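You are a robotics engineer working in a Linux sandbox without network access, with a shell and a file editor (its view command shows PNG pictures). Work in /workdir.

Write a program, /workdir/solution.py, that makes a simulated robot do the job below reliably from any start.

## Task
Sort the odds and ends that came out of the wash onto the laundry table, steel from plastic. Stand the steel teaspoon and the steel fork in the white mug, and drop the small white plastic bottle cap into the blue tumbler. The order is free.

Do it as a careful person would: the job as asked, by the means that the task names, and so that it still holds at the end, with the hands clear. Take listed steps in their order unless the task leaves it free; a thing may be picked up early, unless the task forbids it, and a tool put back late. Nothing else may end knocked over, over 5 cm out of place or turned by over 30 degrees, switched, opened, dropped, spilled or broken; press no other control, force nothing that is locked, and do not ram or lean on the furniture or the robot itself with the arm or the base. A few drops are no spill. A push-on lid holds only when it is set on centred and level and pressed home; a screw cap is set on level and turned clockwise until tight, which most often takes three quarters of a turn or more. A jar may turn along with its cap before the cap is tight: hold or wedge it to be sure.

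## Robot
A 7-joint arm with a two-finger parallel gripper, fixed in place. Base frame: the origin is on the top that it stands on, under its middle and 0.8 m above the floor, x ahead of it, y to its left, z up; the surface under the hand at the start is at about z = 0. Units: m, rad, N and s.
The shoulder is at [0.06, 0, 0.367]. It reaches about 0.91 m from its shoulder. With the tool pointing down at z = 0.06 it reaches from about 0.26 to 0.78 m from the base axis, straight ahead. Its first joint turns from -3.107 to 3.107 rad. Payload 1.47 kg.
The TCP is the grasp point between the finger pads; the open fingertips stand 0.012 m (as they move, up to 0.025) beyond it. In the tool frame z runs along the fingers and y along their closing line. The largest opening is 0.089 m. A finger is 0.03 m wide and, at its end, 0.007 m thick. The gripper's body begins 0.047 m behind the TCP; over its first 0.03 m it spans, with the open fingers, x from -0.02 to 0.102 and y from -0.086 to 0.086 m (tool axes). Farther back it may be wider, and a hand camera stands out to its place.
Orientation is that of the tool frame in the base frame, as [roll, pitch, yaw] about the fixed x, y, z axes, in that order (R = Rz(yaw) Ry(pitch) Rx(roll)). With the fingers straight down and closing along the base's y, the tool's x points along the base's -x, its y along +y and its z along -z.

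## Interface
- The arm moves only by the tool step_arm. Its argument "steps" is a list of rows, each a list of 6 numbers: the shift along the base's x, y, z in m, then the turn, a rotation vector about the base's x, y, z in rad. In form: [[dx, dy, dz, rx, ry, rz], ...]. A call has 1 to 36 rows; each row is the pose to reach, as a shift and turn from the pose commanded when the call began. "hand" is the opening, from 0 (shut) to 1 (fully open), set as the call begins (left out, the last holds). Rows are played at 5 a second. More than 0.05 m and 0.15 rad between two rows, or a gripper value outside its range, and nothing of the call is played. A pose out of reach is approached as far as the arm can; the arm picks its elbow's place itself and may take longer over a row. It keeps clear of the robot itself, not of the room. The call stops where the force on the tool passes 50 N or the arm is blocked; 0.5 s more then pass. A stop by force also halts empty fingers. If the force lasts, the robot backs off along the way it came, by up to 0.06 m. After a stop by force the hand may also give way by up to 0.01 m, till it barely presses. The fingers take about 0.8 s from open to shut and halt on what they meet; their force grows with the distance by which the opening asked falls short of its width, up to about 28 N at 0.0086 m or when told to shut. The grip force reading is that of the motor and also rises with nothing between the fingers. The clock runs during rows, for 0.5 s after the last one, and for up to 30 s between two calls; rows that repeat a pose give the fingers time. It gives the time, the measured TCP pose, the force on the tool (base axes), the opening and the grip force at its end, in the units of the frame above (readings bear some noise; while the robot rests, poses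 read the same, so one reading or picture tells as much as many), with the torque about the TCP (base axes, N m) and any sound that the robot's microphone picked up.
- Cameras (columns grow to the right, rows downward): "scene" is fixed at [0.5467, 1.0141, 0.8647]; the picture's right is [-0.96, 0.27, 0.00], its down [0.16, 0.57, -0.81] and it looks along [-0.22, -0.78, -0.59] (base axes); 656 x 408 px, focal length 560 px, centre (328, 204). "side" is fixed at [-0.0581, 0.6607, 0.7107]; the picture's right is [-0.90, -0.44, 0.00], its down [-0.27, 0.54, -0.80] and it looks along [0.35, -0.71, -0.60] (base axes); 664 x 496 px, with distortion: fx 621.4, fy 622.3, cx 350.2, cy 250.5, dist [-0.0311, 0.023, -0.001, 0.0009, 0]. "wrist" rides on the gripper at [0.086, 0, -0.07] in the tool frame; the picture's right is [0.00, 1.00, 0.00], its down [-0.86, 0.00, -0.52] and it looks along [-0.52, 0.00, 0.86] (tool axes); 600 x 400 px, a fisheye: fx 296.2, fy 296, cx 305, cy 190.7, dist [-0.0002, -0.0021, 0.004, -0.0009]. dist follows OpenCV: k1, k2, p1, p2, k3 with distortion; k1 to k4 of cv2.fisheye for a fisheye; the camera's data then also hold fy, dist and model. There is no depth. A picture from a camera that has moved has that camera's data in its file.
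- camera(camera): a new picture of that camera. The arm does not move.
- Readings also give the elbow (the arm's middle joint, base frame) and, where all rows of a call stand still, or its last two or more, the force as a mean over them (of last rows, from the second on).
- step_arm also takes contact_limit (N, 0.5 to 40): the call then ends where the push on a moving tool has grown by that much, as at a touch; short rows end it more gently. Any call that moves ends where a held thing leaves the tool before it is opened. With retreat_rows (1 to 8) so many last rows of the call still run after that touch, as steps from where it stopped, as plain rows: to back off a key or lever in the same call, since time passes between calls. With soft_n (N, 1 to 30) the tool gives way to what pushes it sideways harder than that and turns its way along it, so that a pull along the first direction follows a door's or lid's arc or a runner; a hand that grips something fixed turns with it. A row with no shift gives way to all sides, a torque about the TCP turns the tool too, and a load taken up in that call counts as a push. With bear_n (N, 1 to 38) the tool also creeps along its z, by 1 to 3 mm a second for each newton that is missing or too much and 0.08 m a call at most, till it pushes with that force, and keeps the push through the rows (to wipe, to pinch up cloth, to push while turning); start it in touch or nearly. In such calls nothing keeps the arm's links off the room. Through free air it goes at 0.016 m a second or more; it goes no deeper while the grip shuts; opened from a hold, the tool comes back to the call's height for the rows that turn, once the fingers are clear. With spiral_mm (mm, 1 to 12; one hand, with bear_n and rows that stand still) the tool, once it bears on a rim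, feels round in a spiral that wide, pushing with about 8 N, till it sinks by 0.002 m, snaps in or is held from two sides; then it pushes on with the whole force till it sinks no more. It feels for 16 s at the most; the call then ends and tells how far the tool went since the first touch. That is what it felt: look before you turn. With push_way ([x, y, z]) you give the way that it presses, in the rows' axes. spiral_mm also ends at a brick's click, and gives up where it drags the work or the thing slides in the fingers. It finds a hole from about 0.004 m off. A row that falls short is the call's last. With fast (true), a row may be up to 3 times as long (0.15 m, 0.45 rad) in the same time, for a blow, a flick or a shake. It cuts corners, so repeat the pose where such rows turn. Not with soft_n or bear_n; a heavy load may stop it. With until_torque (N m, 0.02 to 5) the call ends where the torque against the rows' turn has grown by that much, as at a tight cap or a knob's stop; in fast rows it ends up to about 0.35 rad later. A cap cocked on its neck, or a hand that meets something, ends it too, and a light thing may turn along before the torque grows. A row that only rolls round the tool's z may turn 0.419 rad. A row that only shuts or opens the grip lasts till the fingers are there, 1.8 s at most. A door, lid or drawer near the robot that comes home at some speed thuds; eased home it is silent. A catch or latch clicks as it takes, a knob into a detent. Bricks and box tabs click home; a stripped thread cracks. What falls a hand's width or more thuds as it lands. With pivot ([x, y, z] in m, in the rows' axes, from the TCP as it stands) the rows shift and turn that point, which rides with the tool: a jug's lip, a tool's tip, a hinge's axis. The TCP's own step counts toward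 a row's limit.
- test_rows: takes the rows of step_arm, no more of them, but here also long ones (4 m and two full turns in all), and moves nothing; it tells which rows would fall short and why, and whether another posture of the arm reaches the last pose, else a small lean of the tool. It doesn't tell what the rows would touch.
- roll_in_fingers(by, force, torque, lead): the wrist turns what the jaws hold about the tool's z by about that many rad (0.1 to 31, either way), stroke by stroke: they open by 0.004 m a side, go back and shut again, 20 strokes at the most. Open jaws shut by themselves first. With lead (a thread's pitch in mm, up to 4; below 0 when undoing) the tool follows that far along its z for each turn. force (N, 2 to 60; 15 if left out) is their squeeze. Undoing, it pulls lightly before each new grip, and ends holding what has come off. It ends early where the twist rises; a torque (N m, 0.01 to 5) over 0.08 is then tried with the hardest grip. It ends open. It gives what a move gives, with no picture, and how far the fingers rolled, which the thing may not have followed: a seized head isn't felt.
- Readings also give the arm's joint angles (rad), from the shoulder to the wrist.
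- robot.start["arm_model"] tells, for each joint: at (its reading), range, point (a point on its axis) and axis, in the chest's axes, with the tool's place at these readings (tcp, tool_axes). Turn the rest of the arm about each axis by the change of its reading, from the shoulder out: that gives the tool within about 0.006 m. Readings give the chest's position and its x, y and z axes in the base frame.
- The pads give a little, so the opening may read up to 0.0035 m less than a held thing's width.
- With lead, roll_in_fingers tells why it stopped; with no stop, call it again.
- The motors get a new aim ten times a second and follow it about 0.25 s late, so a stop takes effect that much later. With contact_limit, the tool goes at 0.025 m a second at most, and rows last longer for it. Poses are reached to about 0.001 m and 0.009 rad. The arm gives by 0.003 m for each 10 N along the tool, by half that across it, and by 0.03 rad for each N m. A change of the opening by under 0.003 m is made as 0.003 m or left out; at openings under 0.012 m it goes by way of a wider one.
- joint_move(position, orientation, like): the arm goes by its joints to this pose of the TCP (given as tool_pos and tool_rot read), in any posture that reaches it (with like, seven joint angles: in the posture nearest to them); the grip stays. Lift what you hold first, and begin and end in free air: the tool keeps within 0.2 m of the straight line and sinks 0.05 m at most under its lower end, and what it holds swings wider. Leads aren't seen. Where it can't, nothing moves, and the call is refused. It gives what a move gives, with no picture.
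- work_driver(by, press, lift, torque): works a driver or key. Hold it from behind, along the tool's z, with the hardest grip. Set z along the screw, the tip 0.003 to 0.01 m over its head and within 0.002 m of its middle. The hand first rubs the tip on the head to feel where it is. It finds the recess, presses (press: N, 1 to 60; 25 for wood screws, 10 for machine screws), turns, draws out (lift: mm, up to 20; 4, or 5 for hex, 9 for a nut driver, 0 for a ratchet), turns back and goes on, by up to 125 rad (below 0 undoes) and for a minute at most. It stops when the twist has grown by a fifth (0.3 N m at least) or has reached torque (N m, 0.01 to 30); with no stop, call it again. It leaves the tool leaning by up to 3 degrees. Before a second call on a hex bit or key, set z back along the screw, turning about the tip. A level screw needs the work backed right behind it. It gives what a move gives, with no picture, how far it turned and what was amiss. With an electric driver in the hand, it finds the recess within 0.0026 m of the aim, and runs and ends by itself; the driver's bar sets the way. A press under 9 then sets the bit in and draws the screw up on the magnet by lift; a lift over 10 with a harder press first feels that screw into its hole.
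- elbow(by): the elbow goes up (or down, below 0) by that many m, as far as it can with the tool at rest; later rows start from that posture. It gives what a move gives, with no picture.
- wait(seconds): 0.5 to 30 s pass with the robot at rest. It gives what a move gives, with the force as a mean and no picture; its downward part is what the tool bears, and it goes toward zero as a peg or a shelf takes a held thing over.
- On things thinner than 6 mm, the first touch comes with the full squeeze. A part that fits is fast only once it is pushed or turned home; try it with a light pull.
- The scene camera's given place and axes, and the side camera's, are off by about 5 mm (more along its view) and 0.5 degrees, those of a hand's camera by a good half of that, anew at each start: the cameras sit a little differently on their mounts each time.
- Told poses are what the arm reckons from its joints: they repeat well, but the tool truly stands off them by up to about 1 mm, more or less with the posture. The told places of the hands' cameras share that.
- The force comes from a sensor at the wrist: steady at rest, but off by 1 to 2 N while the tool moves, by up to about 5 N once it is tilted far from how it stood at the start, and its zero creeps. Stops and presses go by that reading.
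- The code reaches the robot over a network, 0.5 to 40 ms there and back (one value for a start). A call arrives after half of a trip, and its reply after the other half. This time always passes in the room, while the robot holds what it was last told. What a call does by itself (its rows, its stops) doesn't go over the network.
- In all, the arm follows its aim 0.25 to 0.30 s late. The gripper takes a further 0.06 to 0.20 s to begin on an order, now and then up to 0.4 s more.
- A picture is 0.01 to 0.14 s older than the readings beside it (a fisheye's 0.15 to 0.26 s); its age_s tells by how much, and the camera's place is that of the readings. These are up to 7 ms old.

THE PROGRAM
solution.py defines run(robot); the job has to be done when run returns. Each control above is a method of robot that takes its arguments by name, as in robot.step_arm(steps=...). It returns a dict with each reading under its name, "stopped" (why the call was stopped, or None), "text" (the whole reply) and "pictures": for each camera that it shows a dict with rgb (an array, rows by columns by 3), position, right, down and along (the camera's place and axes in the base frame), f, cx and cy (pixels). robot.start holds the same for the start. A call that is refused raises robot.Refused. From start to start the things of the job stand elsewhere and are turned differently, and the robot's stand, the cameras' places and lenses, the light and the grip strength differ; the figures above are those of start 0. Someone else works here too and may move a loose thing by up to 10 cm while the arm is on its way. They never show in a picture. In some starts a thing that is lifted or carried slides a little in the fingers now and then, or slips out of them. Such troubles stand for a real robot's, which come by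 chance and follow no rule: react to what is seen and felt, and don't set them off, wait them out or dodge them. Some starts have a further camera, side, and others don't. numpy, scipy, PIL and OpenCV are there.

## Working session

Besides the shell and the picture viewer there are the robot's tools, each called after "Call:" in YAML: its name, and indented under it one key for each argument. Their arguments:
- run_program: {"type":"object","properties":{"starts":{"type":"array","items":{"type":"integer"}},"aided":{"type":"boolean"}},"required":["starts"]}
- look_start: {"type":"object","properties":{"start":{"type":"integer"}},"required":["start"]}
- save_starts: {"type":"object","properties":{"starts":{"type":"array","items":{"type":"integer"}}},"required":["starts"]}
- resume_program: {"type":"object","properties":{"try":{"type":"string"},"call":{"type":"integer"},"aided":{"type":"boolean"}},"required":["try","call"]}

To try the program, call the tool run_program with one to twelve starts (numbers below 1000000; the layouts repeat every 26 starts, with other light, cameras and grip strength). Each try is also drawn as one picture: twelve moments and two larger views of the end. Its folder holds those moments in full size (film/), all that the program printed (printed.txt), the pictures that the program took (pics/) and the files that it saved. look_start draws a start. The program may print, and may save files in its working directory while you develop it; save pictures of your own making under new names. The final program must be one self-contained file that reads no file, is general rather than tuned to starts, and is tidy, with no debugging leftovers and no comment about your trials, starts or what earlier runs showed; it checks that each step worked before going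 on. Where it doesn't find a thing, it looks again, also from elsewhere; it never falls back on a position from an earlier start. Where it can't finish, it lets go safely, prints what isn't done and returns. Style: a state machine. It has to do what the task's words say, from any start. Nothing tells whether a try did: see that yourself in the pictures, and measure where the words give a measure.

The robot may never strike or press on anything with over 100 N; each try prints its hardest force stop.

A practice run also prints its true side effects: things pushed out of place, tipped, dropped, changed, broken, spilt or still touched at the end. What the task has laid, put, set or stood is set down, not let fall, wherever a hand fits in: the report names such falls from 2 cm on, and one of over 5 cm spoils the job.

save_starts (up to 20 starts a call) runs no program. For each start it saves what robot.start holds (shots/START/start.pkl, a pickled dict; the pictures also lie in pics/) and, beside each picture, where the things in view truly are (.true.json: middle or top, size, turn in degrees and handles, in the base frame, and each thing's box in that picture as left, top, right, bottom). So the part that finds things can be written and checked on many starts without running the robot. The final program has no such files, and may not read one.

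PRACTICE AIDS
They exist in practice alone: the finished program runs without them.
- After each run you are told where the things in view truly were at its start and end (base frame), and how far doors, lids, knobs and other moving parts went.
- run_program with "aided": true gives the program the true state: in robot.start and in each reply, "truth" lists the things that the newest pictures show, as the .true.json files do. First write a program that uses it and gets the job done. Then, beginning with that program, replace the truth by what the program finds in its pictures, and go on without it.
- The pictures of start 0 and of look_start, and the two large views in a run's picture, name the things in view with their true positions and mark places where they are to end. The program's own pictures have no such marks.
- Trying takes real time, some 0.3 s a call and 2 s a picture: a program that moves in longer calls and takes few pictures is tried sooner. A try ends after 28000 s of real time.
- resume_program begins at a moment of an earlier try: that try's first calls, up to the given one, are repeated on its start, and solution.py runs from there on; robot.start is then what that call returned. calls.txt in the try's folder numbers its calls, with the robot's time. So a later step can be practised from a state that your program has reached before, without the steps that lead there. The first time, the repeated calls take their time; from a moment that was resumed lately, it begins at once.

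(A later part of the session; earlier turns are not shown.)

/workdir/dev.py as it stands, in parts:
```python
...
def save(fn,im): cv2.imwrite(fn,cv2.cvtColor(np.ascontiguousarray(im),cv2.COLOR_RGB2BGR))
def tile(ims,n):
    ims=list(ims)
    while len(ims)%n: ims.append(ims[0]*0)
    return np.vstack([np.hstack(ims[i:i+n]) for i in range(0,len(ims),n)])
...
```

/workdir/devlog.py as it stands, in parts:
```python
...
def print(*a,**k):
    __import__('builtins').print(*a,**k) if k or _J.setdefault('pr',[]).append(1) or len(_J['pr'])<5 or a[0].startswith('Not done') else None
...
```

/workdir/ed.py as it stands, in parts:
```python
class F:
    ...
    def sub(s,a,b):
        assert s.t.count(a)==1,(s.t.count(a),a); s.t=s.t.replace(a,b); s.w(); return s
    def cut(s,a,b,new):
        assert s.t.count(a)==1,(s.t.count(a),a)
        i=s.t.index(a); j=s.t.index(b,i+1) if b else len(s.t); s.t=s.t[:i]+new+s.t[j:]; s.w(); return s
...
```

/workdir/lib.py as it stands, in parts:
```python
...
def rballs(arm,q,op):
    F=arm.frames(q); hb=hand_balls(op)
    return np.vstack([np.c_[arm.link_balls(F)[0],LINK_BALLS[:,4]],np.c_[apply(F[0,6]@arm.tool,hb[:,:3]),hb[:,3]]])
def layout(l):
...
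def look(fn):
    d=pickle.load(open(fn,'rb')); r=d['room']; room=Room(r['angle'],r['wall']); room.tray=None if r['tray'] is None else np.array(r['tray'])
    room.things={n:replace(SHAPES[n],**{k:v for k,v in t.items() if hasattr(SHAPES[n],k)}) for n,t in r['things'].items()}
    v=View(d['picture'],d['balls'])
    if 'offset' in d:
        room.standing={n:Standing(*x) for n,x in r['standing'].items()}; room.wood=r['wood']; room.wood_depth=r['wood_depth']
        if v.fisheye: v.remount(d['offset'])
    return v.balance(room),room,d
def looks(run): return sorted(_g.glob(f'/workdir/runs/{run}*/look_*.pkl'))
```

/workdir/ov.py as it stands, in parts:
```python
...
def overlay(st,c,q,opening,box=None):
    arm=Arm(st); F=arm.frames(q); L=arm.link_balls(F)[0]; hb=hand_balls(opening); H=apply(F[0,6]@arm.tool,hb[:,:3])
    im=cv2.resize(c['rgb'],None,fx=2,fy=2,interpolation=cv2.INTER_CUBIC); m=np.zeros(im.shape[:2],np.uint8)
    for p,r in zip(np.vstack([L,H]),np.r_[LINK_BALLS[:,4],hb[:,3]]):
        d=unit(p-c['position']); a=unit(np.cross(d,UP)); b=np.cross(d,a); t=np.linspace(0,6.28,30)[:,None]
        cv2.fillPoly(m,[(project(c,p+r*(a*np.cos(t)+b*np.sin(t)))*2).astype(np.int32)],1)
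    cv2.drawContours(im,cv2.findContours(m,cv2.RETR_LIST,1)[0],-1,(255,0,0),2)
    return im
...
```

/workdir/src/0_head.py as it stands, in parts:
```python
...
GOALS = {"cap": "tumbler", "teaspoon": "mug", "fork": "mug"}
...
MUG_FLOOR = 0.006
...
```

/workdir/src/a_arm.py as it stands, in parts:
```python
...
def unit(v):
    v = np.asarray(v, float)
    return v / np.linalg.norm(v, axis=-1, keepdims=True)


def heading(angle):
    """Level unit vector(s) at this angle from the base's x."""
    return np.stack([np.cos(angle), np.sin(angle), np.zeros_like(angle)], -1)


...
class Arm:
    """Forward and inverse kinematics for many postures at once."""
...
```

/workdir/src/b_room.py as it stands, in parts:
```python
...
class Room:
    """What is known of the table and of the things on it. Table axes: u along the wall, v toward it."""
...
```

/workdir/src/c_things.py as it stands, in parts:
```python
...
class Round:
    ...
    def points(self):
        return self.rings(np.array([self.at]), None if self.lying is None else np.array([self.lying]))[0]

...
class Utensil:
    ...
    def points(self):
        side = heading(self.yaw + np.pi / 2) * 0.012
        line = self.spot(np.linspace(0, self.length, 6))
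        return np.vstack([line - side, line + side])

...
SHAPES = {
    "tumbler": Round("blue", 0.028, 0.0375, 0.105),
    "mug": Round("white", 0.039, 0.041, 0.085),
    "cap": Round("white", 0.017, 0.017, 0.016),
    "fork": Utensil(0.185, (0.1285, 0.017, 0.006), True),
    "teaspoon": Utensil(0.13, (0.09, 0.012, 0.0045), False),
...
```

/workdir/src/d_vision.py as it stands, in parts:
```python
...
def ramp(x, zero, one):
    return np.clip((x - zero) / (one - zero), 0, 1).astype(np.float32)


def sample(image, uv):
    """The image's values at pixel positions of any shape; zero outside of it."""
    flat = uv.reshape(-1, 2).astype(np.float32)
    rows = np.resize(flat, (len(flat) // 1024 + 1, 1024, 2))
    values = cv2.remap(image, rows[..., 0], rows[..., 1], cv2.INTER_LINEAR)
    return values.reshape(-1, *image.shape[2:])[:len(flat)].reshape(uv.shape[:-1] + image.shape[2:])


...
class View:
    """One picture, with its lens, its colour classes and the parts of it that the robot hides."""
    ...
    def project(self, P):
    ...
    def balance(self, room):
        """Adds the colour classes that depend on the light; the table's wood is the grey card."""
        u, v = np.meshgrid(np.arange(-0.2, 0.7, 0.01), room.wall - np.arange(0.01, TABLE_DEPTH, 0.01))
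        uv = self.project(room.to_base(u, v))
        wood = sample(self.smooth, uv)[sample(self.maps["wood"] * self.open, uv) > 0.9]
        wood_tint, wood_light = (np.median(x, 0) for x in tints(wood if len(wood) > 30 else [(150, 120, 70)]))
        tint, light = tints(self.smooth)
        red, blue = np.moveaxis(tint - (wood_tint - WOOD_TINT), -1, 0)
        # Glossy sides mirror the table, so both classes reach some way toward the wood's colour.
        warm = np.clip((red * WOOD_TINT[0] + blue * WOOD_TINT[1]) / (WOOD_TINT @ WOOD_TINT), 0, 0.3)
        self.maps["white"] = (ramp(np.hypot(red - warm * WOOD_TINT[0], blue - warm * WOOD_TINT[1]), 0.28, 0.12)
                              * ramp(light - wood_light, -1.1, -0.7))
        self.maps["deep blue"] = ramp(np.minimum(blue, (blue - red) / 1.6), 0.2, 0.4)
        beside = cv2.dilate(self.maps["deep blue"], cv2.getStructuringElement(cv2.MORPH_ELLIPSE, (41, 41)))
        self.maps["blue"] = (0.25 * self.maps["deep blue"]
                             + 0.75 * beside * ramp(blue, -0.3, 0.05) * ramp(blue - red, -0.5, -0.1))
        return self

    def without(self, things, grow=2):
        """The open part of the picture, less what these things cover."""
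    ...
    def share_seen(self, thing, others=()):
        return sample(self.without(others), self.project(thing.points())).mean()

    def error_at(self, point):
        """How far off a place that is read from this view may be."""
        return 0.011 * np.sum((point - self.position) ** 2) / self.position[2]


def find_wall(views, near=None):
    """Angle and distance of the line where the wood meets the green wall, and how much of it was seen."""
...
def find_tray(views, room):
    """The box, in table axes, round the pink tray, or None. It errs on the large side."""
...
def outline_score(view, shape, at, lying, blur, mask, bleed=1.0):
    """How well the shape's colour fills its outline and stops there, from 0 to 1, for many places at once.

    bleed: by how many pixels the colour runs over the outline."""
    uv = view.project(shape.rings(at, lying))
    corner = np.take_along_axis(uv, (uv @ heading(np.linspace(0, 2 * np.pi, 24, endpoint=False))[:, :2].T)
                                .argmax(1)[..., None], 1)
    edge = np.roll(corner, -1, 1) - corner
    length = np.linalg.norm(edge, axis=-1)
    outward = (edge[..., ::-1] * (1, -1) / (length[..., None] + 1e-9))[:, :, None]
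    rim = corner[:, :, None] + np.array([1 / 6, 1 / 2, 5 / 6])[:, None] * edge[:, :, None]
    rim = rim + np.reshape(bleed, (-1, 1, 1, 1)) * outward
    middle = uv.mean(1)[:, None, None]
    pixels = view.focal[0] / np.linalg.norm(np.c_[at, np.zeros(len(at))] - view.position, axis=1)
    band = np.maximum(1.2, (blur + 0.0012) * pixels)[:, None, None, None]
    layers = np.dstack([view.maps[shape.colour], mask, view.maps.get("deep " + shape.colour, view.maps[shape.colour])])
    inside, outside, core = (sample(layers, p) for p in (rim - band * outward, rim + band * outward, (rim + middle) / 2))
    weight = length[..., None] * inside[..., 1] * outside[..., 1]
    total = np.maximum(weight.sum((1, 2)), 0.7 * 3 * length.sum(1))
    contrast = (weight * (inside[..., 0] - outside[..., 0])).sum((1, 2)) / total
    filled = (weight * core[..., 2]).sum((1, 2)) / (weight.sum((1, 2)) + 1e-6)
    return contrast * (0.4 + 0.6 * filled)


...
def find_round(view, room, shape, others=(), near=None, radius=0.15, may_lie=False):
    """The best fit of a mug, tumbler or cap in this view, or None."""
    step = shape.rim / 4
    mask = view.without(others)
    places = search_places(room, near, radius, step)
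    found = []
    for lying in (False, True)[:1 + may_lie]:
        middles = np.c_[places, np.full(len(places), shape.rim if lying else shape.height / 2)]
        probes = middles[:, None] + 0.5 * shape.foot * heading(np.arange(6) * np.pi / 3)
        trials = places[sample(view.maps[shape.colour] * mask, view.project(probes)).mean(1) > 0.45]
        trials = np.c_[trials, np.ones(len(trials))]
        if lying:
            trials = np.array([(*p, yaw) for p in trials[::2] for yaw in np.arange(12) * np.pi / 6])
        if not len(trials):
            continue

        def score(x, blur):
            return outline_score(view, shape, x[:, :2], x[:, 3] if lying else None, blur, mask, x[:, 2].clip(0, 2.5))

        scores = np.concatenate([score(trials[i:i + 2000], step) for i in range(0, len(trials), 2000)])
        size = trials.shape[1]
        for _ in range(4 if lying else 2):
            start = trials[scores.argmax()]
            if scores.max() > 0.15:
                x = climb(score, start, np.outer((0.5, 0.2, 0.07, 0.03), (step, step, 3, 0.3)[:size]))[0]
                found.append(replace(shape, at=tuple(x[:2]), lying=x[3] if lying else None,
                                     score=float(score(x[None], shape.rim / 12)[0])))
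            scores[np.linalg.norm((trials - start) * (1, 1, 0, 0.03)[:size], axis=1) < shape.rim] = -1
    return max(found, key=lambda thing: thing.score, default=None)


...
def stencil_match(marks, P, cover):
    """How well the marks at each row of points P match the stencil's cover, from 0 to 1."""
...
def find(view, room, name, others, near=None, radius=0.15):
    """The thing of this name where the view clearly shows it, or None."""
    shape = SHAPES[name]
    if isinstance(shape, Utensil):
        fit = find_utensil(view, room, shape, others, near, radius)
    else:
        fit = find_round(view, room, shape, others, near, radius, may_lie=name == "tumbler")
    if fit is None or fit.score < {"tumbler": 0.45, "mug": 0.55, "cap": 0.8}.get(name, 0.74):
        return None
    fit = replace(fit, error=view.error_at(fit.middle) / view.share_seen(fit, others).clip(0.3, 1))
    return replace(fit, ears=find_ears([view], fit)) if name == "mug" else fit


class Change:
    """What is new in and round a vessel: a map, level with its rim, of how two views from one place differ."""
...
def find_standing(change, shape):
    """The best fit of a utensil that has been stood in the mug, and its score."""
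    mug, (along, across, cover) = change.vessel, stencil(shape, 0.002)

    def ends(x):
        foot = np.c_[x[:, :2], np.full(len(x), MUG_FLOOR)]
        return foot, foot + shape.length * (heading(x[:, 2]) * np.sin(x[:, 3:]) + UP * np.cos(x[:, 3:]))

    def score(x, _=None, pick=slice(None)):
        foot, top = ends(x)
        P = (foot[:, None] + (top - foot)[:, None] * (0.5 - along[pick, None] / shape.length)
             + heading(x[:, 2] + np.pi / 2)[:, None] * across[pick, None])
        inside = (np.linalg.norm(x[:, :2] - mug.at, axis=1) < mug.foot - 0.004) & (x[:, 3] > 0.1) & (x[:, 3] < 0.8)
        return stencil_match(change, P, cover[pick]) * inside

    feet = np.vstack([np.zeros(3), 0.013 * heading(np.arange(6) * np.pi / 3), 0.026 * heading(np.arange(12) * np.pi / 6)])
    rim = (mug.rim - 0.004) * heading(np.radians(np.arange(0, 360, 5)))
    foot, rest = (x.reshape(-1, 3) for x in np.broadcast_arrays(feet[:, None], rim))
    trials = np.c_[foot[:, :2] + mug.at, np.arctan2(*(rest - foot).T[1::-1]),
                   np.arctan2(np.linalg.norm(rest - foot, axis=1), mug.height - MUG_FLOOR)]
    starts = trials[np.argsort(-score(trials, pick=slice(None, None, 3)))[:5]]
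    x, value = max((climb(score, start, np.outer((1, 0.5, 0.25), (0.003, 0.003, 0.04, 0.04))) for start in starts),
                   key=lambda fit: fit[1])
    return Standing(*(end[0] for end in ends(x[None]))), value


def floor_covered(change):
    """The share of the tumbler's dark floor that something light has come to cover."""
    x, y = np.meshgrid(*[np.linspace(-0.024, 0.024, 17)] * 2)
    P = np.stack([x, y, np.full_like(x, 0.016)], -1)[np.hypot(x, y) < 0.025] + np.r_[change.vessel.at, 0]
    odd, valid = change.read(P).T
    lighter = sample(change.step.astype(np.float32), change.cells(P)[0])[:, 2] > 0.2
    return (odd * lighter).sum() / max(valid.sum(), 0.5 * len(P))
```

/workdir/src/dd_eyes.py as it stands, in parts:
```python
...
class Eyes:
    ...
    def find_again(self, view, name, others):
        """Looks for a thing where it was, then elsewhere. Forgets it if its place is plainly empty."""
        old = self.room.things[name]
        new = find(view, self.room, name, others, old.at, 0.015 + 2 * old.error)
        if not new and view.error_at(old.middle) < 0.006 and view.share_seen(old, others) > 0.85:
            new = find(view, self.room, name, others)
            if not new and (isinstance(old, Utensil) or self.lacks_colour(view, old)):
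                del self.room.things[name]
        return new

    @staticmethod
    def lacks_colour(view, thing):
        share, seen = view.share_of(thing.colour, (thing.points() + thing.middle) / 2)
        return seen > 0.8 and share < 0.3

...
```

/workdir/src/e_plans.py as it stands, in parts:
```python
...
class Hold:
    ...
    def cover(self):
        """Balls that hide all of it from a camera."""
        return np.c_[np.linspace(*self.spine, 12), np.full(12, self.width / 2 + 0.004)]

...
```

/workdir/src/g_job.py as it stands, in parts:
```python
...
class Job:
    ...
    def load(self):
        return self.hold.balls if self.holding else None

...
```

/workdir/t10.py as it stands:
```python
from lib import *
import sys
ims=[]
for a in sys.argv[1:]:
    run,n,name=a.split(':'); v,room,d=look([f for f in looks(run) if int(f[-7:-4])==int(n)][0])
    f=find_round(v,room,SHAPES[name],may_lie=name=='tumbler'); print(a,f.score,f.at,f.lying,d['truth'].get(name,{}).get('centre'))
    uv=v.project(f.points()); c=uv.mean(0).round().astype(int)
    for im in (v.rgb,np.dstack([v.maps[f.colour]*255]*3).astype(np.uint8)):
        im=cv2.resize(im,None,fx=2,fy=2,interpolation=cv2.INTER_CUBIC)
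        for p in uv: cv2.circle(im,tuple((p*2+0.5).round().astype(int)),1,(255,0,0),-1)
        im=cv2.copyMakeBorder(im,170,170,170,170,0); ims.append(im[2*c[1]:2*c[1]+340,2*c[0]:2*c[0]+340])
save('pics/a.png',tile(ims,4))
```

View /workdir/pics/a.png

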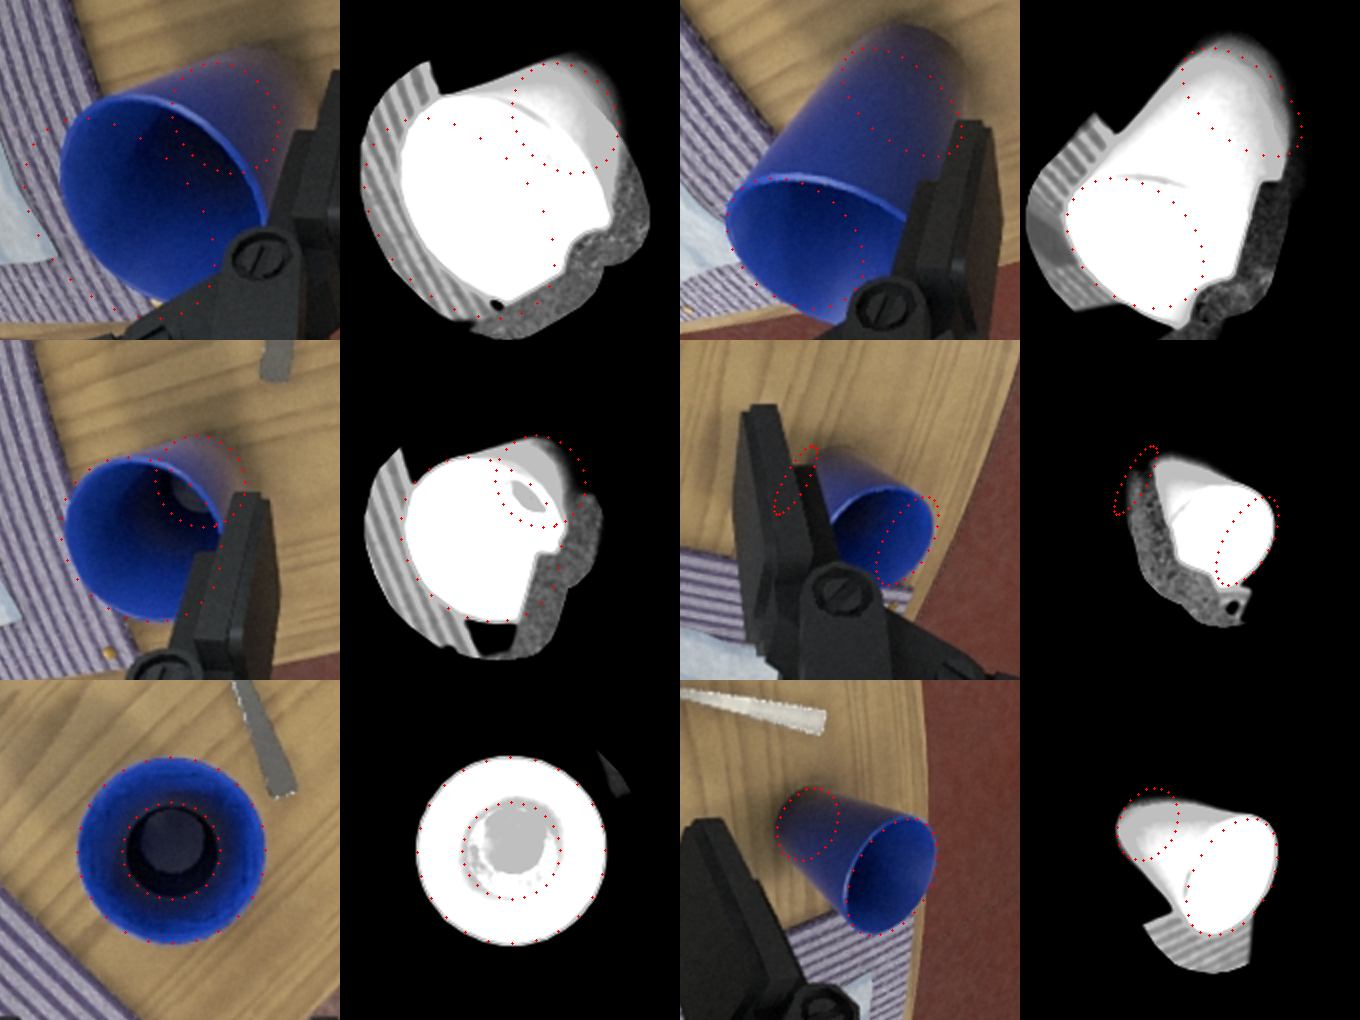

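```bash
cd /workdir; cat t12.py; cat ed.py; python - <<'E'
from ed import F
f=F('d_vision.py')
f.cut('        self.maps["deep blue"] = ramp','        return self\n\n    def without','''        self.maps["blue"] = ramp(np.minimum(blue, (blue - red) / 1.6), 0.2, 0.4)
        self.maps["faint blue"] = ramp(blue, -0.3, 0.05) * ramp(blue - red, -0.5, -0.1)
''')
f.sub('view.maps.get("deep " + shape.colour, view.maps[shape.colour])','view.maps.get("faint " + shape.colour, view.maps[shape.colour])')
f.sub('contrast = (weight * (inside[..., 0] - outside[..., 0])).sum((1, 2)) / total','contrast = (weight * (inside - outside)[..., ::2].max(-1)).sum((1, 2)) / total')
f.sub('filled = (weight * core[..., 2])','filled = (weight * core[..., 0])')
f.sub('return contrast * (0.4 + 0.6 * filled)','return contrast * (0.3 + 0.7 * filled)')
E
sed -n '/def balance/,/def without/p' src/d_vision.py
```

```text
# round-thing scores (true and false) on recorded looks
from lib import *
import sys,time
from multiprocessing import Pool
cv2.setNumThreads(1)
def one(fn):
    v,room,d=look(fn); R=[]; T={}
    for n,t in d['truth'].items():
        c=np.array(t['centre']); yaw=np.radians(t['yaw'])
        if n=='mug': c=c-0.0147*heading(yaw)
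        if n in d['placed'] or (d['spine'] is not None and n==d['name']): continue
        if isinstance(SHAPES[n],Utensil):
            if c[2]<0.02: T[n]=replace(SHAPES[n],at=tuple(c[:2]),yaw=yaw)
        elif c[2]<0.06: T[n]=replace(SHAPES[n],at=tuple(c[:2]),lying=np.radians(85) if n=='tumbler' and c[2]<0.045 else None)
    oth=[]
    for n in SHAPES:
        if n in T:
            if isinstance(SHAPES[n],Round):
                t0=time.time(); f=find_round(v,room,SHAPES[n],oth,may_lie=n=='tumbler'); dt=time.time()-t0
                g=find_round(v,room,SHAPES[n],oth+[T[n]],may_lie=n=='tumbler')
                R.append((fn[14:-4],n,v.share_seen(T[n],oth),f.score if f else 0,np.linalg.norm(np.subtract(f.at,T[n].at)) if f else 9,g.score if g else 0,dt,v.error_at(T[n].middle)))
            oth.append(T[n])
    return R
if __name__=='__main__':
    R=sum(Pool(2).map(one,looks(sys.argv[1])[::int(sys.argv[2])]),[])
    for n in('tumbler','mug','cap'):
        r=[x for x in R if x[1]==n]; vis=[x for x in r if x[2]>0.9]
        print(n,len(vis),'score',np.percentile([x[3] for x in vis],(0,2,10,50)),'err',np.percentile([x[4] for x in vis],(50,90,100)),'t %.2f'%np.mean([x[6] for x in r]))
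        print('  low',[(x[0],round(x[3],2)) for x in sorted(vis,key=lambda x:x[3])[:3]])
        print('  false',[(x[0],round(x[5],2)) for x in sorted(r,key=lambda x:-x[5])[:4]])
        print('  off',[(x[0],round(float(x[2]),2),round(x[3],2),round(float(x[4]),3)) for x in sorted([x for x in r if 0.014<x[4]<9],key=lambda x:-x[3])[:4]])
class F:
    def __init__(s,p): s.p='/workdir/src/'+p; s.t=open(s.p).read()
    def sub(s,a,b):
        assert s.t.count(a)==1,(s.t.count(a),a); s.t=s.t.replace(a,b); s.w(); return s
    def cut(s,a,b,new):
        assert s.t.count(a)==1,(s.t.count(a),a)
        i=s.t.index(a); j=s.t.index(b,i+1) if b else len(s.t); s.t=s.t[:i]+new+s.t[j:]; s.w(); return s
    def w(s): open(s.p,'w').write(s.t)
    def balance(self, room):
        """Adds the colour classes that depend on the light; the table's wood is the grey card."""
        u, v = np.meshgrid(np.arange(-0.2, 0.7, 0.01), room.wall - np.arange(0.01, TABLE_DEPTH, 0.01))
        uv = self.project(room.to_base(u, v))
        wood = sample(self.smooth, uv)[sample(self.maps["wood"] * self.open, uv) > 0.9]
        wood_tint, wood_light = (np.median(x, 0) for x in tints(wood if len(wood) > 30 else [(150, 120, 70)]))
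        tint, light = tints(self.smooth)
        red, blue = np.moveaxis(tint - (wood_tint - WOOD_TINT), -1, 0)
        # Glossy sides mirror the table, so both classes reach some way toward the wood's colour.
        warm = np.clip((red * WOOD_TINT[0] + blue * WOOD_TINT[1]) / (WOOD_TINT @ WOOD_TINT), 0, 0.3)
        self.maps["white"] = (ramp(np.hypot(red - warm * WOOD_TINT[0], blue - warm * WOOD_TINT[1]), 0.28, 0.12)
                              * ramp(light - wood_light, -1.1, -0.7))
        self.maps["blue"] = ramp(np.minimum(blue, (blue - red) / 1.6), 0.2, 0.4)
        self.maps["faint blue"] = ramp(blue, -0.3, 0.05) * ramp(blue - red, -0.5, -0.1)
        return self

    def without(self, things, grow=2):
```

```bash
cd /workdir; export OMP_NUM_THREADS=1; cat t3.py | head -30; time python t12.py 018 1; time python t12.py 017 2; python t10.py 018_start0:138:tumbler 018_start0:142:tumbler 018_start0:152:tumbler 018_start0:195:tumbler
```

```text
from lib import *
import time,sys,pickle
from multiprocessing import Pool
cv2.setNumThreads(1)
def one(s):
    st,_=load(s); T=layout(s%26); arm=Arm(st); b=rballs(arm,st['joint angles'],0.089); t0=time.time()
    V={n:View(p,b) for n,p in st['pictures'].items()}
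    room=Room(*find_wall(V.values())[:2])
    for v in V.values(): v.balance(room)
    room.tray=mat=find_tray(V.values(),room)
    R=[]
    for cn,v in V.items():
        F={}
        for n in SHAPES:
            oth=[f for f in F.values() if f is not None and f.score>(0.4 if f.score and getattr(f,'colour','')=='blue' else 0.55)]
            f=F[n]=find_round(v,room,SHAPES[n],oth,may_lie=n=='tumbler') if isinstance(SHAPES[n],Round) else find_utensil(v,room,SHAPES[n],oth)
            if n in T:
                vis=sample(v.open,v.project(T[n].points())).mean()
                R.append((s,cn,n,vis,0 if f is None else f.score,9 if f is None else np.linalg.norm(np.subtract(f.at,T[n].at)),np.degrees(np.arccos(np.cos(f.yaw-T[n].yaw))) if f is not None and hasattr(f,'yaw') else 0, getattr(f,'lying',None)))
    return R,(s,room.wall,room.tray,mat,time.time()-t0)
if __name__=='__main__':
    out=Pool(2).map(one,starts()[:int(sys.argv[1])]); R=sum([o[0] for o in out],[]); pickle.dump(R,open('/tmp/R.pkl','wb'))
    for cn in('scene','side','wrist'):
        for n in SHAPES:
            r=[x for x in R if x[1]==cn and x[2]==n]; good=[x for x in r if x[5]<0.035 and x[6]<20]; bad=[x for x in r if x not in good]
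            print(cn,n,len(good),'/',len(r),'score',np.percentile([x[4] for x in good],(0,10,50)),'err',np.percentile([x[5] for x in good],(50,90,100)),'bad',[(x[0],round(float(x[3]),1),round(x[4],2)) for x in sorted(bad,key=lambda x:-x[4])[:3]])
tumbler 22 score [0.626 0.651 0.713 0.957] err [0.002 0.008 0.024] t 0.06
  low [('018_start0/look_043', 0.63), ('018_start1/look_103', 0.69), ('018_start1/look_042', 0.71)]
  false [('018_start0/look_082', 0.22), ('018_start0/look_180', 0.21), ('018_start1/look_053', 0.18), ('018_start1/look_030', 0.16)]
  off [('018_start0/look_031', 0.85, 0.96, 0.027), ('018_start0/look_178', 1.0, 0.95, 0.024), ('018_start0/look_142', 0.81, 0.79, 0.036), ('018_start0/look_158', 0.5, 0.65, 0.041)]
mug 25 score [0.207 0.373 0.659 0.84 ] err [0.002 0.007 0.312] t 0.03
  low [('018_start1/look_081', 0.21), ('018_start1/look_078', 0.55), ('018_start1/look_046', 0.65)]
  false [('018_start0/look_023', 0.48), ('018_start1/look_015', 0.41), ('018_start0/look_035', 0.4), ('018_start0/look_124', 0.38)]
  off [('018_start1/look_015', 0.1, 0.41, 0.546), ('018_start0/look_035', 0.21, 0.4, 0.188), ('018_start1/look_097', 0.0, 0.27, 0.44), ('018_start1/look_032', 0.39, 0.25, 0.266)]
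cap 9 score [0.964 0.969 0.991 1.   ] err [0.001 0.002 0.003] t 0.12
  low [('018_start0/look_023', 0.96), ('018_start1/look_004', 1.0), ('018_start1/look_012', 1.0)]
  false [('018_start0/look_007', 0.59), ('018_start0/look_012', 0.54), ('018_start0/look_019', 0.52), ('018_start0/look_016', 0.48)]
  off [('018_start0/look_016', 0.0, 0.48, 0.248), ('018_start0/look_043', 0.0, 0.47, 0.162), ('018_start1/look_042', 0.0, 0.37, 0.529)]
tumbler 60 score [0.677 0.736 0.804 0.963] err [0.005 0.01  0.013] t 0.06
  low [('017_start4/look_057', 0.68), ('017_start0/look_006', 0.73), ('017_start5/look_043', 0.76)]
  false [('017_start7/look_077', 0.19), ('017_start2/look_156', 0.19), ('017_start7/look_055', 0.17), ('017_start0/look_084', 0.17)]
  off [('017_start2/look_156', 0.56, 0.84, 0.029), ('017_start7/look_067', 0.61, 0.75, 0.037), ('017_start7/look_120', 0.58, 0.71, 0.036), ('017_start7/look_036', 0.75, 0.71, 0.059)]
mug 61 score [0.659 0.67  0.69  0.852] err [0.002 0.007 0.008] t 0.03
  low [('017_start6/look_063', 0.66), ('017_start6/look_081', 0.67), ('017_start6/look_120', 0.68)]
  false [('017_start7/look_055', 0.39), ('017_start0/look_147', 0.39), ('017_start5/look_147', 0.39), ('017_start0/look_119', 0.38)]
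  off [('017_start7/look_055', 0.0, 0.39, 0.66), ('017_start7/look_036', 0.04, 0.33, 0.647), ('017_start3/look_204', 0.62, 0.33, 0.386), ('017_start3/look_043', 0.1, 0.32, 0.202)]
cap 48 score [0.78  0.911 0.996 1.   ] err [0.003 0.006 0.008] t 0.10
  low [('017_start3/look_145', 0.78), ('017_start0/look_101', 0.92), ('017_start2/look_007', 0.96)]
  false [('017_start3/look_073', 0.73), ('017_start4/look_009', 0.73), ('017_start0/look_147', 0.72), ('017_start3/look_061', 0.72)]
  off [('017_start3/look_073', 0.0, 0.73, 0.301), ('017_start3/look_061', 0.0, 0.72, 0.301), ('017_start3/look_067', 0.0, 0.71, 0.3), ('017_start3/look_030', 0.01, 0.64, 0.221)]
018_start0:138:tumbler 0.6658688556800059 (np.float64(0.2951069305237122), np.float64(0.2662791618079441)) None [0.295, 0.268, 0.053]
018_start0:142:tumbler 0.7917998168014129 (np.float64(0.30801730659733606), np.float64(0.30158104217606363)) 1.2181975511965975 [0.295, 0.268, 0.053]
018_start0:152:tumbler 0.7218439671910649 (np.float64(0.2953881805237122), np.float64(0.2652479118079441)) None [0.295, 0.268, 0.053]
018_start0:195:tumbler 0.6304838184621179 (np.float64(0.3080173065973361), np.float64(0.3154955443233114)) 3.314191429188092 [0.295, 0.268, 0.053]
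real	0m7.314s
user	0m12.199s
sys	0m0.644s

real	0m18.038s
user	0m32.788s
sys	0m1.636s
```

```bash
cd /workdir; export OMP_NUM_THREADS=1; python t10.py 018_start1:81:mug 018_start1:78:mug 018_start1:46:mug 018_start0:31:tumbler
```

```text
018_start1:81:mug 0.20702573321713275 (np.float64(0.39843236059738935), np.float64(0.25674955775067276)) None [0.545, -0.008, 0.043]
018_start1:78:mug 0.5523767790044002 (np.float64(0.5401820952477937), np.float64(-0.02314887802864944)) None [0.545, -0.008, 0.043]
018_start1:46:mug 0.6528133005921457 (np.float64(0.5398745952477937), np.float64(-0.02314887802864944)) None [0.545, -0.008, 0.043]
018_start0:31:tumbler 0.9616572171271327 (np.float64(0.2900498365005451), np.float64(0.24163387640508802)) 4.38979020478639 [0.295, 0.268, 0.053]
```

View /workdir/pics/a.png

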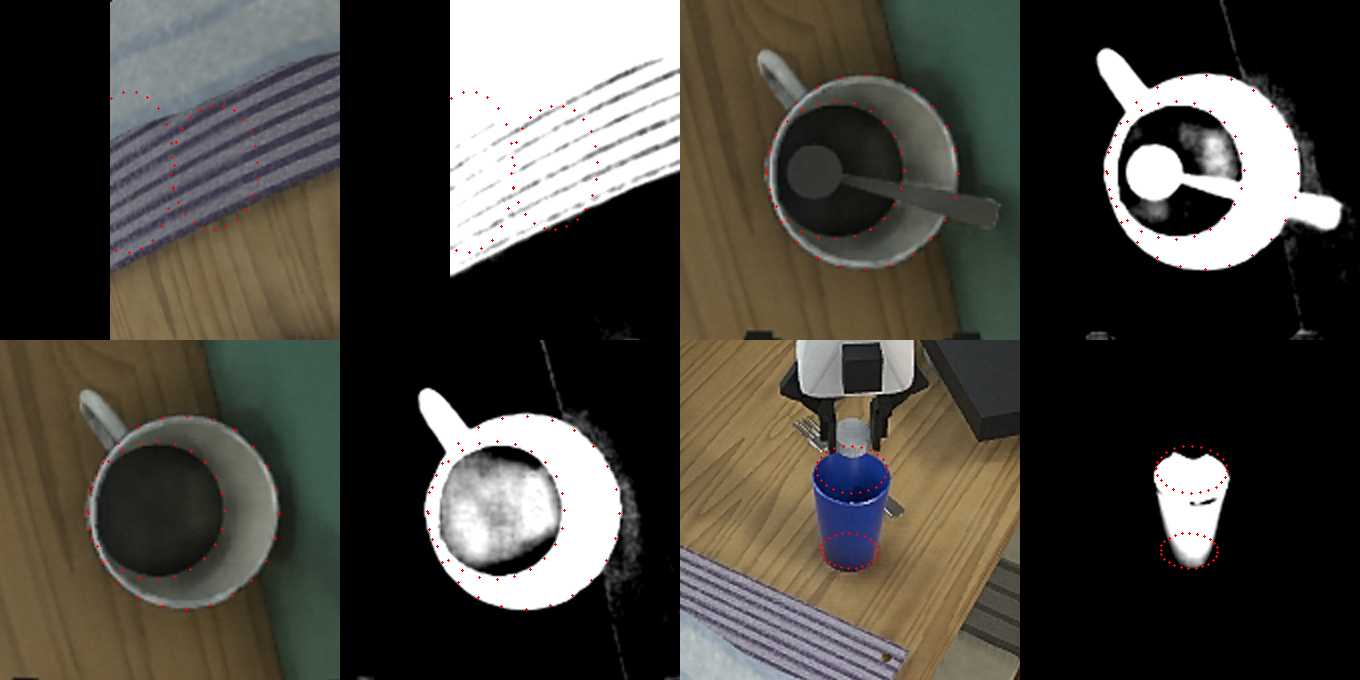

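```bash
cd /workdir; export OMP_NUM_THREADS=1; python - <<'E'
from ed import F
f=F('d_vision.py')
f.sub('(rim + middle) / 2))','0.8 * rim + 0.2 * middle))')
f.sub('''        middles = np.c_[places, np.full(len(places), shape.rim if lying else shape.height / 2)]
        probes = middles[:, None] + 0.5 * shape.foot * heading(np.arange(6) * np.pi / 3)
        trials = places[sample(view.maps[shape.colour] * mask, view.project(probes)).mean(1) > 0.45]''',
'''        middles = np.c_[places, np.full(len(places), shape.rim if lying else 0.9 * shape.height)]
        probes = middles[:, None] + 0.75 * shape.rim * heading(np.arange(8) * np.pi / 4)
        trials = places[sample(view.maps[shape.colour] * mask, view.project(probes)).mean(1) > 0.4]''')
f.sub('''score=float(score(x[None], shape.rim / 12)[0])))''','''score=float(score(x[None], shape.rim / 12)[0]) - 0.12 * lying))''')
f.sub('ramp(light - wood_light, -1.1, -0.7))','ramp(light - wood_light, -1.25, -0.85))')
E
python t12.py 018 1; python t12.py 017 2; time python t3.py 52 | grep -vE 'fork|teasp'
```

```text
tumbler 22 score [0.597 0.599 0.631 0.776] err [0.002 0.008 0.013] t 0.06
  low [('018_start0/look_012', 0.6), ('018_start1/look_049', 0.6), ('018_start1/look_009', 0.63)]
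  false [('018_start0/look_082', 0.21), ('018_start1/look_021', 0.19), ('018_start1/look_030', 0.15), ('018_start0/look_180', 0.15)]
  off [('018_start0/look_031', 0.85, 0.82, 0.027), ('018_start0/look_046', 0.89, 0.8, 0.028), ('018_start0/look_142', 0.81, 0.6, 0.04), ('018_start1/look_087', 0.77, 0.55, 0.025)]
mug 25 score [0.739 0.741 0.814 0.876] err [0.001 0.005 0.009] t 0.03
  low [('018_start1/look_081', 0.74), ('018_start1/look_078', 0.74), ('018_start0/look_012', 0.81)]
  false [('018_start0/look_023', 0.47), ('018_start0/look_035', 0.4), ('018_start1/look_015', 0.39), ('018_start0/look_182', 0.39)]
  off [('018_start0/look_035', 0.21, 0.4, 0.188), ('018_start1/look_015', 0.1, 0.39, 0.542), ('018_start0/look_122', 0.0, 0.26, 0.144), ('018_start1/look_032', 0.39, 0.25, 0.266)]
cap 9 score [0.96  0.966 0.99  1.   ] err [0.001 0.002 0.003] t 0.13
  low [('018_start0/look_023', 0.96), ('018_start1/look_004', 1.0), ('018_start1/look_012', 1.0)]
  false [('018_start1/look_012', 0.76), ('018_start1/look_042', 0.76), ('018_start0/look_007', 0.53), ('018_start0/look_019', 0.5)]
  off [('018_start1/look_042', 0.0, 0.76, 0.313), ('018_start0/look_016', 0.0, 0.43, 0.248), ('018_start0/look_043', 0.0, 0.41, 0.162)]
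tumbler 60 score [0.607 0.61  0.651 0.847] err [0.005 0.015 0.048] t 0.06
  low [('017_start5/look_043', 0.61), ('017_start0/look_006', 0.61), ('017_start5/look_129', 0.61)]
  false [('017_start7/look_077', 0.19), ('017_start2/look_156', 0.19), ('017_start7/look_055', 0.18), ('017_start0/look_084', 0.17)]
  off [('017_start2/look_072', 0.73, 0.76, 0.017), ('017_start2/look_111', 0.72, 0.76, 0.017), ('017_start2/look_066', 0.71, 0.75, 0.017), ('017_start2/look_059', 0.73, 0.74, 0.017)]
mug 61 score [0.706 0.747 0.851 0.893] err [0.002 0.007 0.008] t 0.03
  low [('017_start6/look_035', 0.71), ('017_start4/look_162', 0.74), ('017_start8/look_009', 0.77)]
  false [('017_start7/look_042', 0.45), ('017_start7/look_036', 0.4), ('017_start7/look_061', 0.39), ('017_start0/look_147', 0.39)]
  off [('017_start7/look_042', 0.06, 0.45, 0.653), ('017_start7/look_036', 0.04, 0.4, 0.653), ('017_start7/look_055', 0.0, 0.38, 0.653), ('017_start8/look_020', 0.0, 0.32, 0.414)]
cap 48 score [0.768 0.909 0.996 1.   ] err [0.003 0.006 0.008] t 0.11
  low [('017_start3/look_145', 0.77), ('017_start0/look_101', 0.92), ('017_start2/look_007', 0.96)]
  false [('017_start0/look_147', 0.72), ('017_start3/look_073', 0.72), ('017_start3/look_061', 0.7), ('017_start3/look_067', 0.7)]
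  off [('017_start3/look_073', 0.0, 0.72, 0.301), ('017_start3/look_061', 0.0, 0.7, 0.301), ('017_start3/look_067', 0.0, 0.7, 0.3), ('017_start3/look_030', 0.01, 0.64, 0.221)]
scene tumbler 51 / 52 score [0.53  0.629 0.749] err [0.009 0.019 0.027] bad [(6, 1.0, 0.74)]
scene mug 50 / 50 score [0.669 0.841 0.925] err [0.009 0.018 0.027] bad []
scene cap 50 / 52 score [0.736 0.914 0.982] err [0.011 0.019 0.029] bad [(7, 1.0, 0.89), (3, 0.2, 0.59)]
side tumbler 52 / 52 score [0.467 0.595 0.744] err [0.006 0.012 0.015] bad []
side mug 50 / 50 score [0.68  0.801 0.926] err [0.006 0.011 0.015] bad []
side cap 51 / 52 score [0.663 0.917 0.979] err [0.007 0.011 0.024] bad [(33, 0.7, 0.4)]
wrist tumbler 42 / 52 score [0.401 0.526 0.711] err [0.004 0.008 0.019] bad [(3, 0.3, 0), (4, 0.0, 0), (8, 0.3, 0)]
wrist mug 41 / 50 score [0.347 0.804 0.924] err [0.004 0.007 0.011] bad [(41, 0.4, 0.51), (7, 0.4, 0.48), (30, 0.1, 0.34)]
wrist cap 38 / 52 score [0.65  0.887 0.978] err [0.004 0.007 0.01 ] bad [(27, 0.0, 0.89), (29, 0.0, 0.73), (39, 0.3, 0.57)]
real	3m19.134s
user	5m58.494s
sys	0m8.934s
```

```bash
cd /workdir; export OMP_NUM_THREADS=1; python - <<'E'
from ed import F
f=F('d_vision.py')
f.sub('''    inside, outside, core = (sample(layers, p) for p in (rim - band * outward, rim + band * outward, 0.8 * rim + 0.2 * middle))
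''','''    inside, outside = (sample(layers, rim + side * band * outward) for side in (-1, 1))
    core = np.maximum(*(sample(view.maps[shape.colour], rim + share * (middle - rim)) for share in (0.2, 0.5)))
''')
f.sub('(weight * core[..., 0])','(weight * core)')
E
cat > t14.py <<'E'
from lib import *
ims=[]
def show(v,f,tag):
    uv=v.project(f.points()); c=uv.mean(0).round().astype(int); print(tag,round(f.score,2),np.round(f.at,3))
    im=cv2.resize(v.rgb,None,fx=3,fy=3,interpolation=cv2.INTER_CUBIC)
    for p in uv[::2]: cv2.circle(im,tuple((p*3+1).round().astype(int)),1,(255,0,0),-1)
    im=cv2.copyMakeBorder(im,130,130,130,130,0); ims.append(im[3*c[1]:3*c[1]+260,3*c[0]:3*c[0]+260])
for s,cn in ((7,'scene'),(27,'wrist'),(29,'wrist')):
    st,_=load(s); arm=Arm(st); b=rballs(arm,st['joint angles'],0.089); V={n:View(p,b) for n,p in st['pictures'].items()}
    room=Room(*find_wall(V.values())[:2]); [v.balance(room) for v in V.values()]; room.tray=find_tray(V.values(),room); T=layout(s%26)
    show(V[cn],find_round(V[cn],room,SHAPES['cap'],[T['mug'],T['tumbler'],T['cap']]),(s,cn))
for fn in ('018_start1/look_042','017_start0/look_147','017_start3/look_073','017_start3/look_030'):
    v,room,d=look('runs/'+fn+'.pkl'); show(v,find_round(v,room,SHAPES['cap'],[room.things[n] for n in('mug','tumbler','cap') if n in room.things]),fn)
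save('pics/a.png',tile(ims,4))
E
python t14.py;  python t12.py 018 1 | head -4; python t12.py 017 2 | head -4
```

```text
(7, 'scene') 0.9 [0.564 0.111]
(27, 'wrist') 0.86 [0.587 0.019]
(29, 'wrist') 0.71 [0.251 0.318]
018_start1/look_042 0.77 [0.598 0.01 ]
017_start0/look_147 0.72 [ 0.572 -0.04 ]
017_start3/look_073 0.71 [0.25  0.408]
017_start3/look_030 0.64 [0.258 0.322]
tumbler 22 score [0.72  0.725 0.758 0.967] err [0.002 0.008 0.013] t 0.05
  low [('018_start1/look_009', 0.72), ('018_start0/look_012', 0.73), ('018_start1/look_103', 0.74)]
  false [('018_start0/look_082', 0.22), ('018_start1/look_021', 0.2), ('018_start1/look_053', 0.18), ('018_start1/look_030', 0.16)]
  off [('018_start0/look_158', 0.5, 0.53, 0.041), ('018_start0/look_050', 0.48, 0.34, 0.104), ('018_start0/look_099', 0.46, 0.33, 0.027), ('018_start0/look_082', 0.0, 0.22, 0.637)]
tumbler 60 score [0.714 0.774 0.856 0.961] err [0.005 0.01  0.013] t 0.05
  low [('017_start0/look_006', 0.71), ('017_start5/look_043', 0.76), ('017_start7/look_055', 0.83)]
  false [('017_start7/look_077', 0.19), ('017_start2/look_156', 0.19), ('017_start7/look_055', 0.17), ('017_start0/look_084', 0.17)]
  off [('017_start2/look_156', 0.56, 0.7, 0.026), ('017_start8/look_009', 0.5, 0.6, 0.033), ('017_start7/look_036', 0.75, 0.58, 0.059), ('017_start4/look_098', 0.5, 0.51, 0.024)]
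```

View /workdir/pics/a.png

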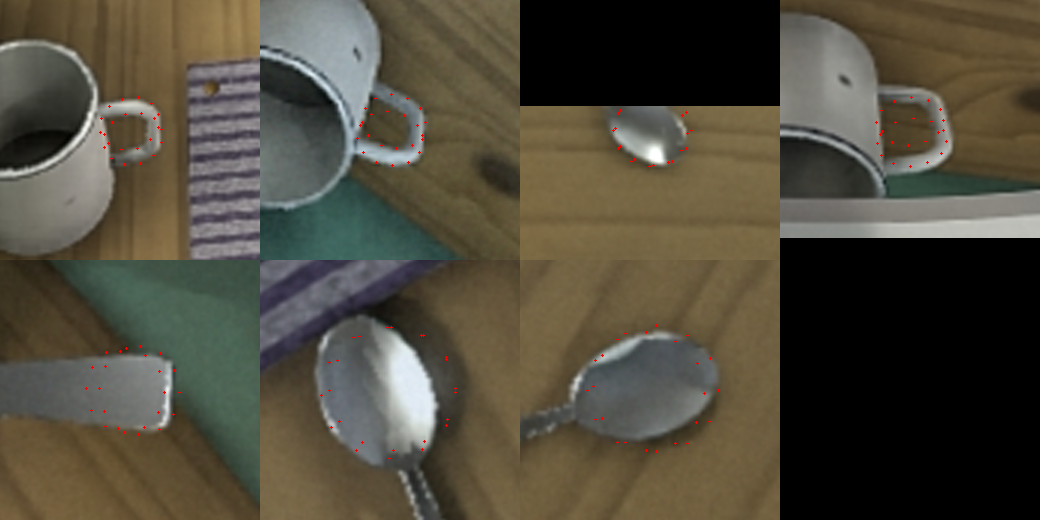

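```bash
cd /workdir; export OMP_NUM_THREADS=1; python - <<'E'
from ed import F
f=F('d_vision.py')
f.sub('''rim + share * (middle - rim)) for share in (0.2, 0.5)))''','''rim + depth / shape.rim * (middle - rim))
                        for depth in (0.008, 0.017)))''')
f.sub('{"tumbler": 0.45, "mug": 0.55, "cap": 0.8}','{"tumbler": 0.5, "mug": 0.58, "cap": 0.8}')
f.sub('error=view.error_at(fit.middle) / view.share_seen(fit, others).clip(0.3, 1))','error=view.error_at(fit.middle) / view.share_seen(fit, others).clip(0.4, 1) ** 2)')
f.sub('''        inside = (np.linalg.norm(x[:, :2] - mug.at, axis=1) < mug.foot - 0.004) & (x[:, 3] > 0.1) & (x[:, 3] < 0.8)
        return stencil_match(change, P, cover[pick]) * inside
''','''        at_rim = x[:, :2] + heading(x[:, 2])[:, :2] * np.tan(x[:, 3:]) * (mug.height - MUG_FLOOR)
        off_rim = np.abs(np.linalg.norm(at_rim - mug.at, axis=1) - (mug.rim - 0.005))
        inside = np.linalg.norm(x[:, :2] - mug.at, axis=1) < mug.foot - 0.002
        return stencil_match(change, P, cover[pick]) * inside - 6 * np.maximum(0, off_rim - 0.003)
''')
f.sub('''rim = (mug.rim - 0.004) * heading''','''rim = (mug.rim - 0.005) * heading''')
f.sub('''0.013 * heading(np.arange(6) * np.pi / 3), 0.026 * heading(np.arange(12) * np.pi / 6)])''','''0.015 * heading(np.arange(8) * np.pi / 4), 0.03 * heading(np.arange(16) * np.pi / 8)])''')
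f=F('dd_eyes.py')
f.sub('''        if not new and view.error_at(old.middle) < 0.006 and view.share_seen(old, others) > 0.85:
            new = find(view, self.room, name, others)
            if not new and (isinstance(old, Utensil) or self.lacks_colour(view, old)):
                del self.room.things[name]
        return new
''','''        if not new and view.error_at(old.middle) < 0.006 and view.share_seen(old, others) > 0.85:
            new = find(view, self.room, name, others)
            if not new and (isinstance(old, Utensil) or self.lacks_colour(view, old)):
                del self.room.things[name]
        elif new and old.sightings and view.share_seen(new, others) < 0.8:
            return None
        return new
''')
E
python t14.py | head -4
cat > t15.py <<'E'
# verify views: rod fit overlay.  t15.py RUN...
from lib import *
import sys
ims=[]
for run in sys.argv[1:]:
    before={}
    for fn in looks(run):
        d=pickle.load(open(fn,'rb'))
        if d['state'] not in('aim','verify'): continue
        v,room,d=look(fn); n=d['name']
        if n not in GOALS or GOALS[n] not in room.things: continue
        ves=room.things[GOALS[n]]
        if d['state']=='aim': before[n]=v,ves; continue
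        ch=Change(v,ves,*before[n]); tr=d['truth'].get(n); im=v.rgb.copy()
        if n=='cap': sc=floor_covered(ch); print(fn[5:],'floor %.2f'%sc,tr and tr['centre'])
        else:
            s,sc=find_standing(ch,SHAPES[n]); print(fn[5:],n,'%.2f lean %.0f'%(sc,np.degrees(np.arccos(unit(s.top-s.foot)[2]))),tr and (90-tr['tilt'],((s.top+s.foot)/2-tr['centre'])*1000))
            for p in v.project(np.linspace(s.foot,s.top,8)): cv2.circle(im,tuple(p.round().astype(int)),1,(255,0,0),-1)
        c=v.project(ves.middle).round().astype(int); im=cv2.copyMakeBorder(im,130,130,130,130,0)[c[1]:c[1]+260,c[0]:c[0]+260].copy()
        cv2.putText(im,fn[9:-4].replace('/look','')+' %.2f'%sc,(3,14),0,0.45,(255,255,0),1)
        ims+=[im,np.dstack([cv2.resize(ch.layers[...,0]*255,(260,260))]*3).astype(np.uint8)]
save('pics/a.png',tile(ims[:24],6))
E
python t15.py 018_start0 018_start1
```

```text
(7, 'scene') 0.89 [0.564 0.111]
(27, 'wrist') 0.8 [0.586 0.019]
(29, 'wrist') 0.71 [0.251 0.318]
018_start1/look_042 0.48 [0.599 0.01 ]
dir/runs/018_start0/look_043.pkl floor 0.55 [0.294, 0.261, 0.012]
dir/runs/018_start0/look_132.pkl teaspoon 0.57 lean 20 (28, array([ -3.568, -11.843,   3.987]))
dir/runs/018_start0/look_192.pkl fork 0.68 lean 18 (38, array([  0.03 , -15.057,  16.04 ]))
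dir/runs/018_start1/look_042.pkl floor 0.52 [0.312, 0.138, 0.012]
dir/runs/018_start1/look_078.pkl teaspoon 0.67 lean 3 (36, array([-21.966,  36.545,  12.899]))
dir/runs/018_start1/look_129.pkl fork 0.68 lean 23 (23, array([1.309, 1.436, 1.449]))
```

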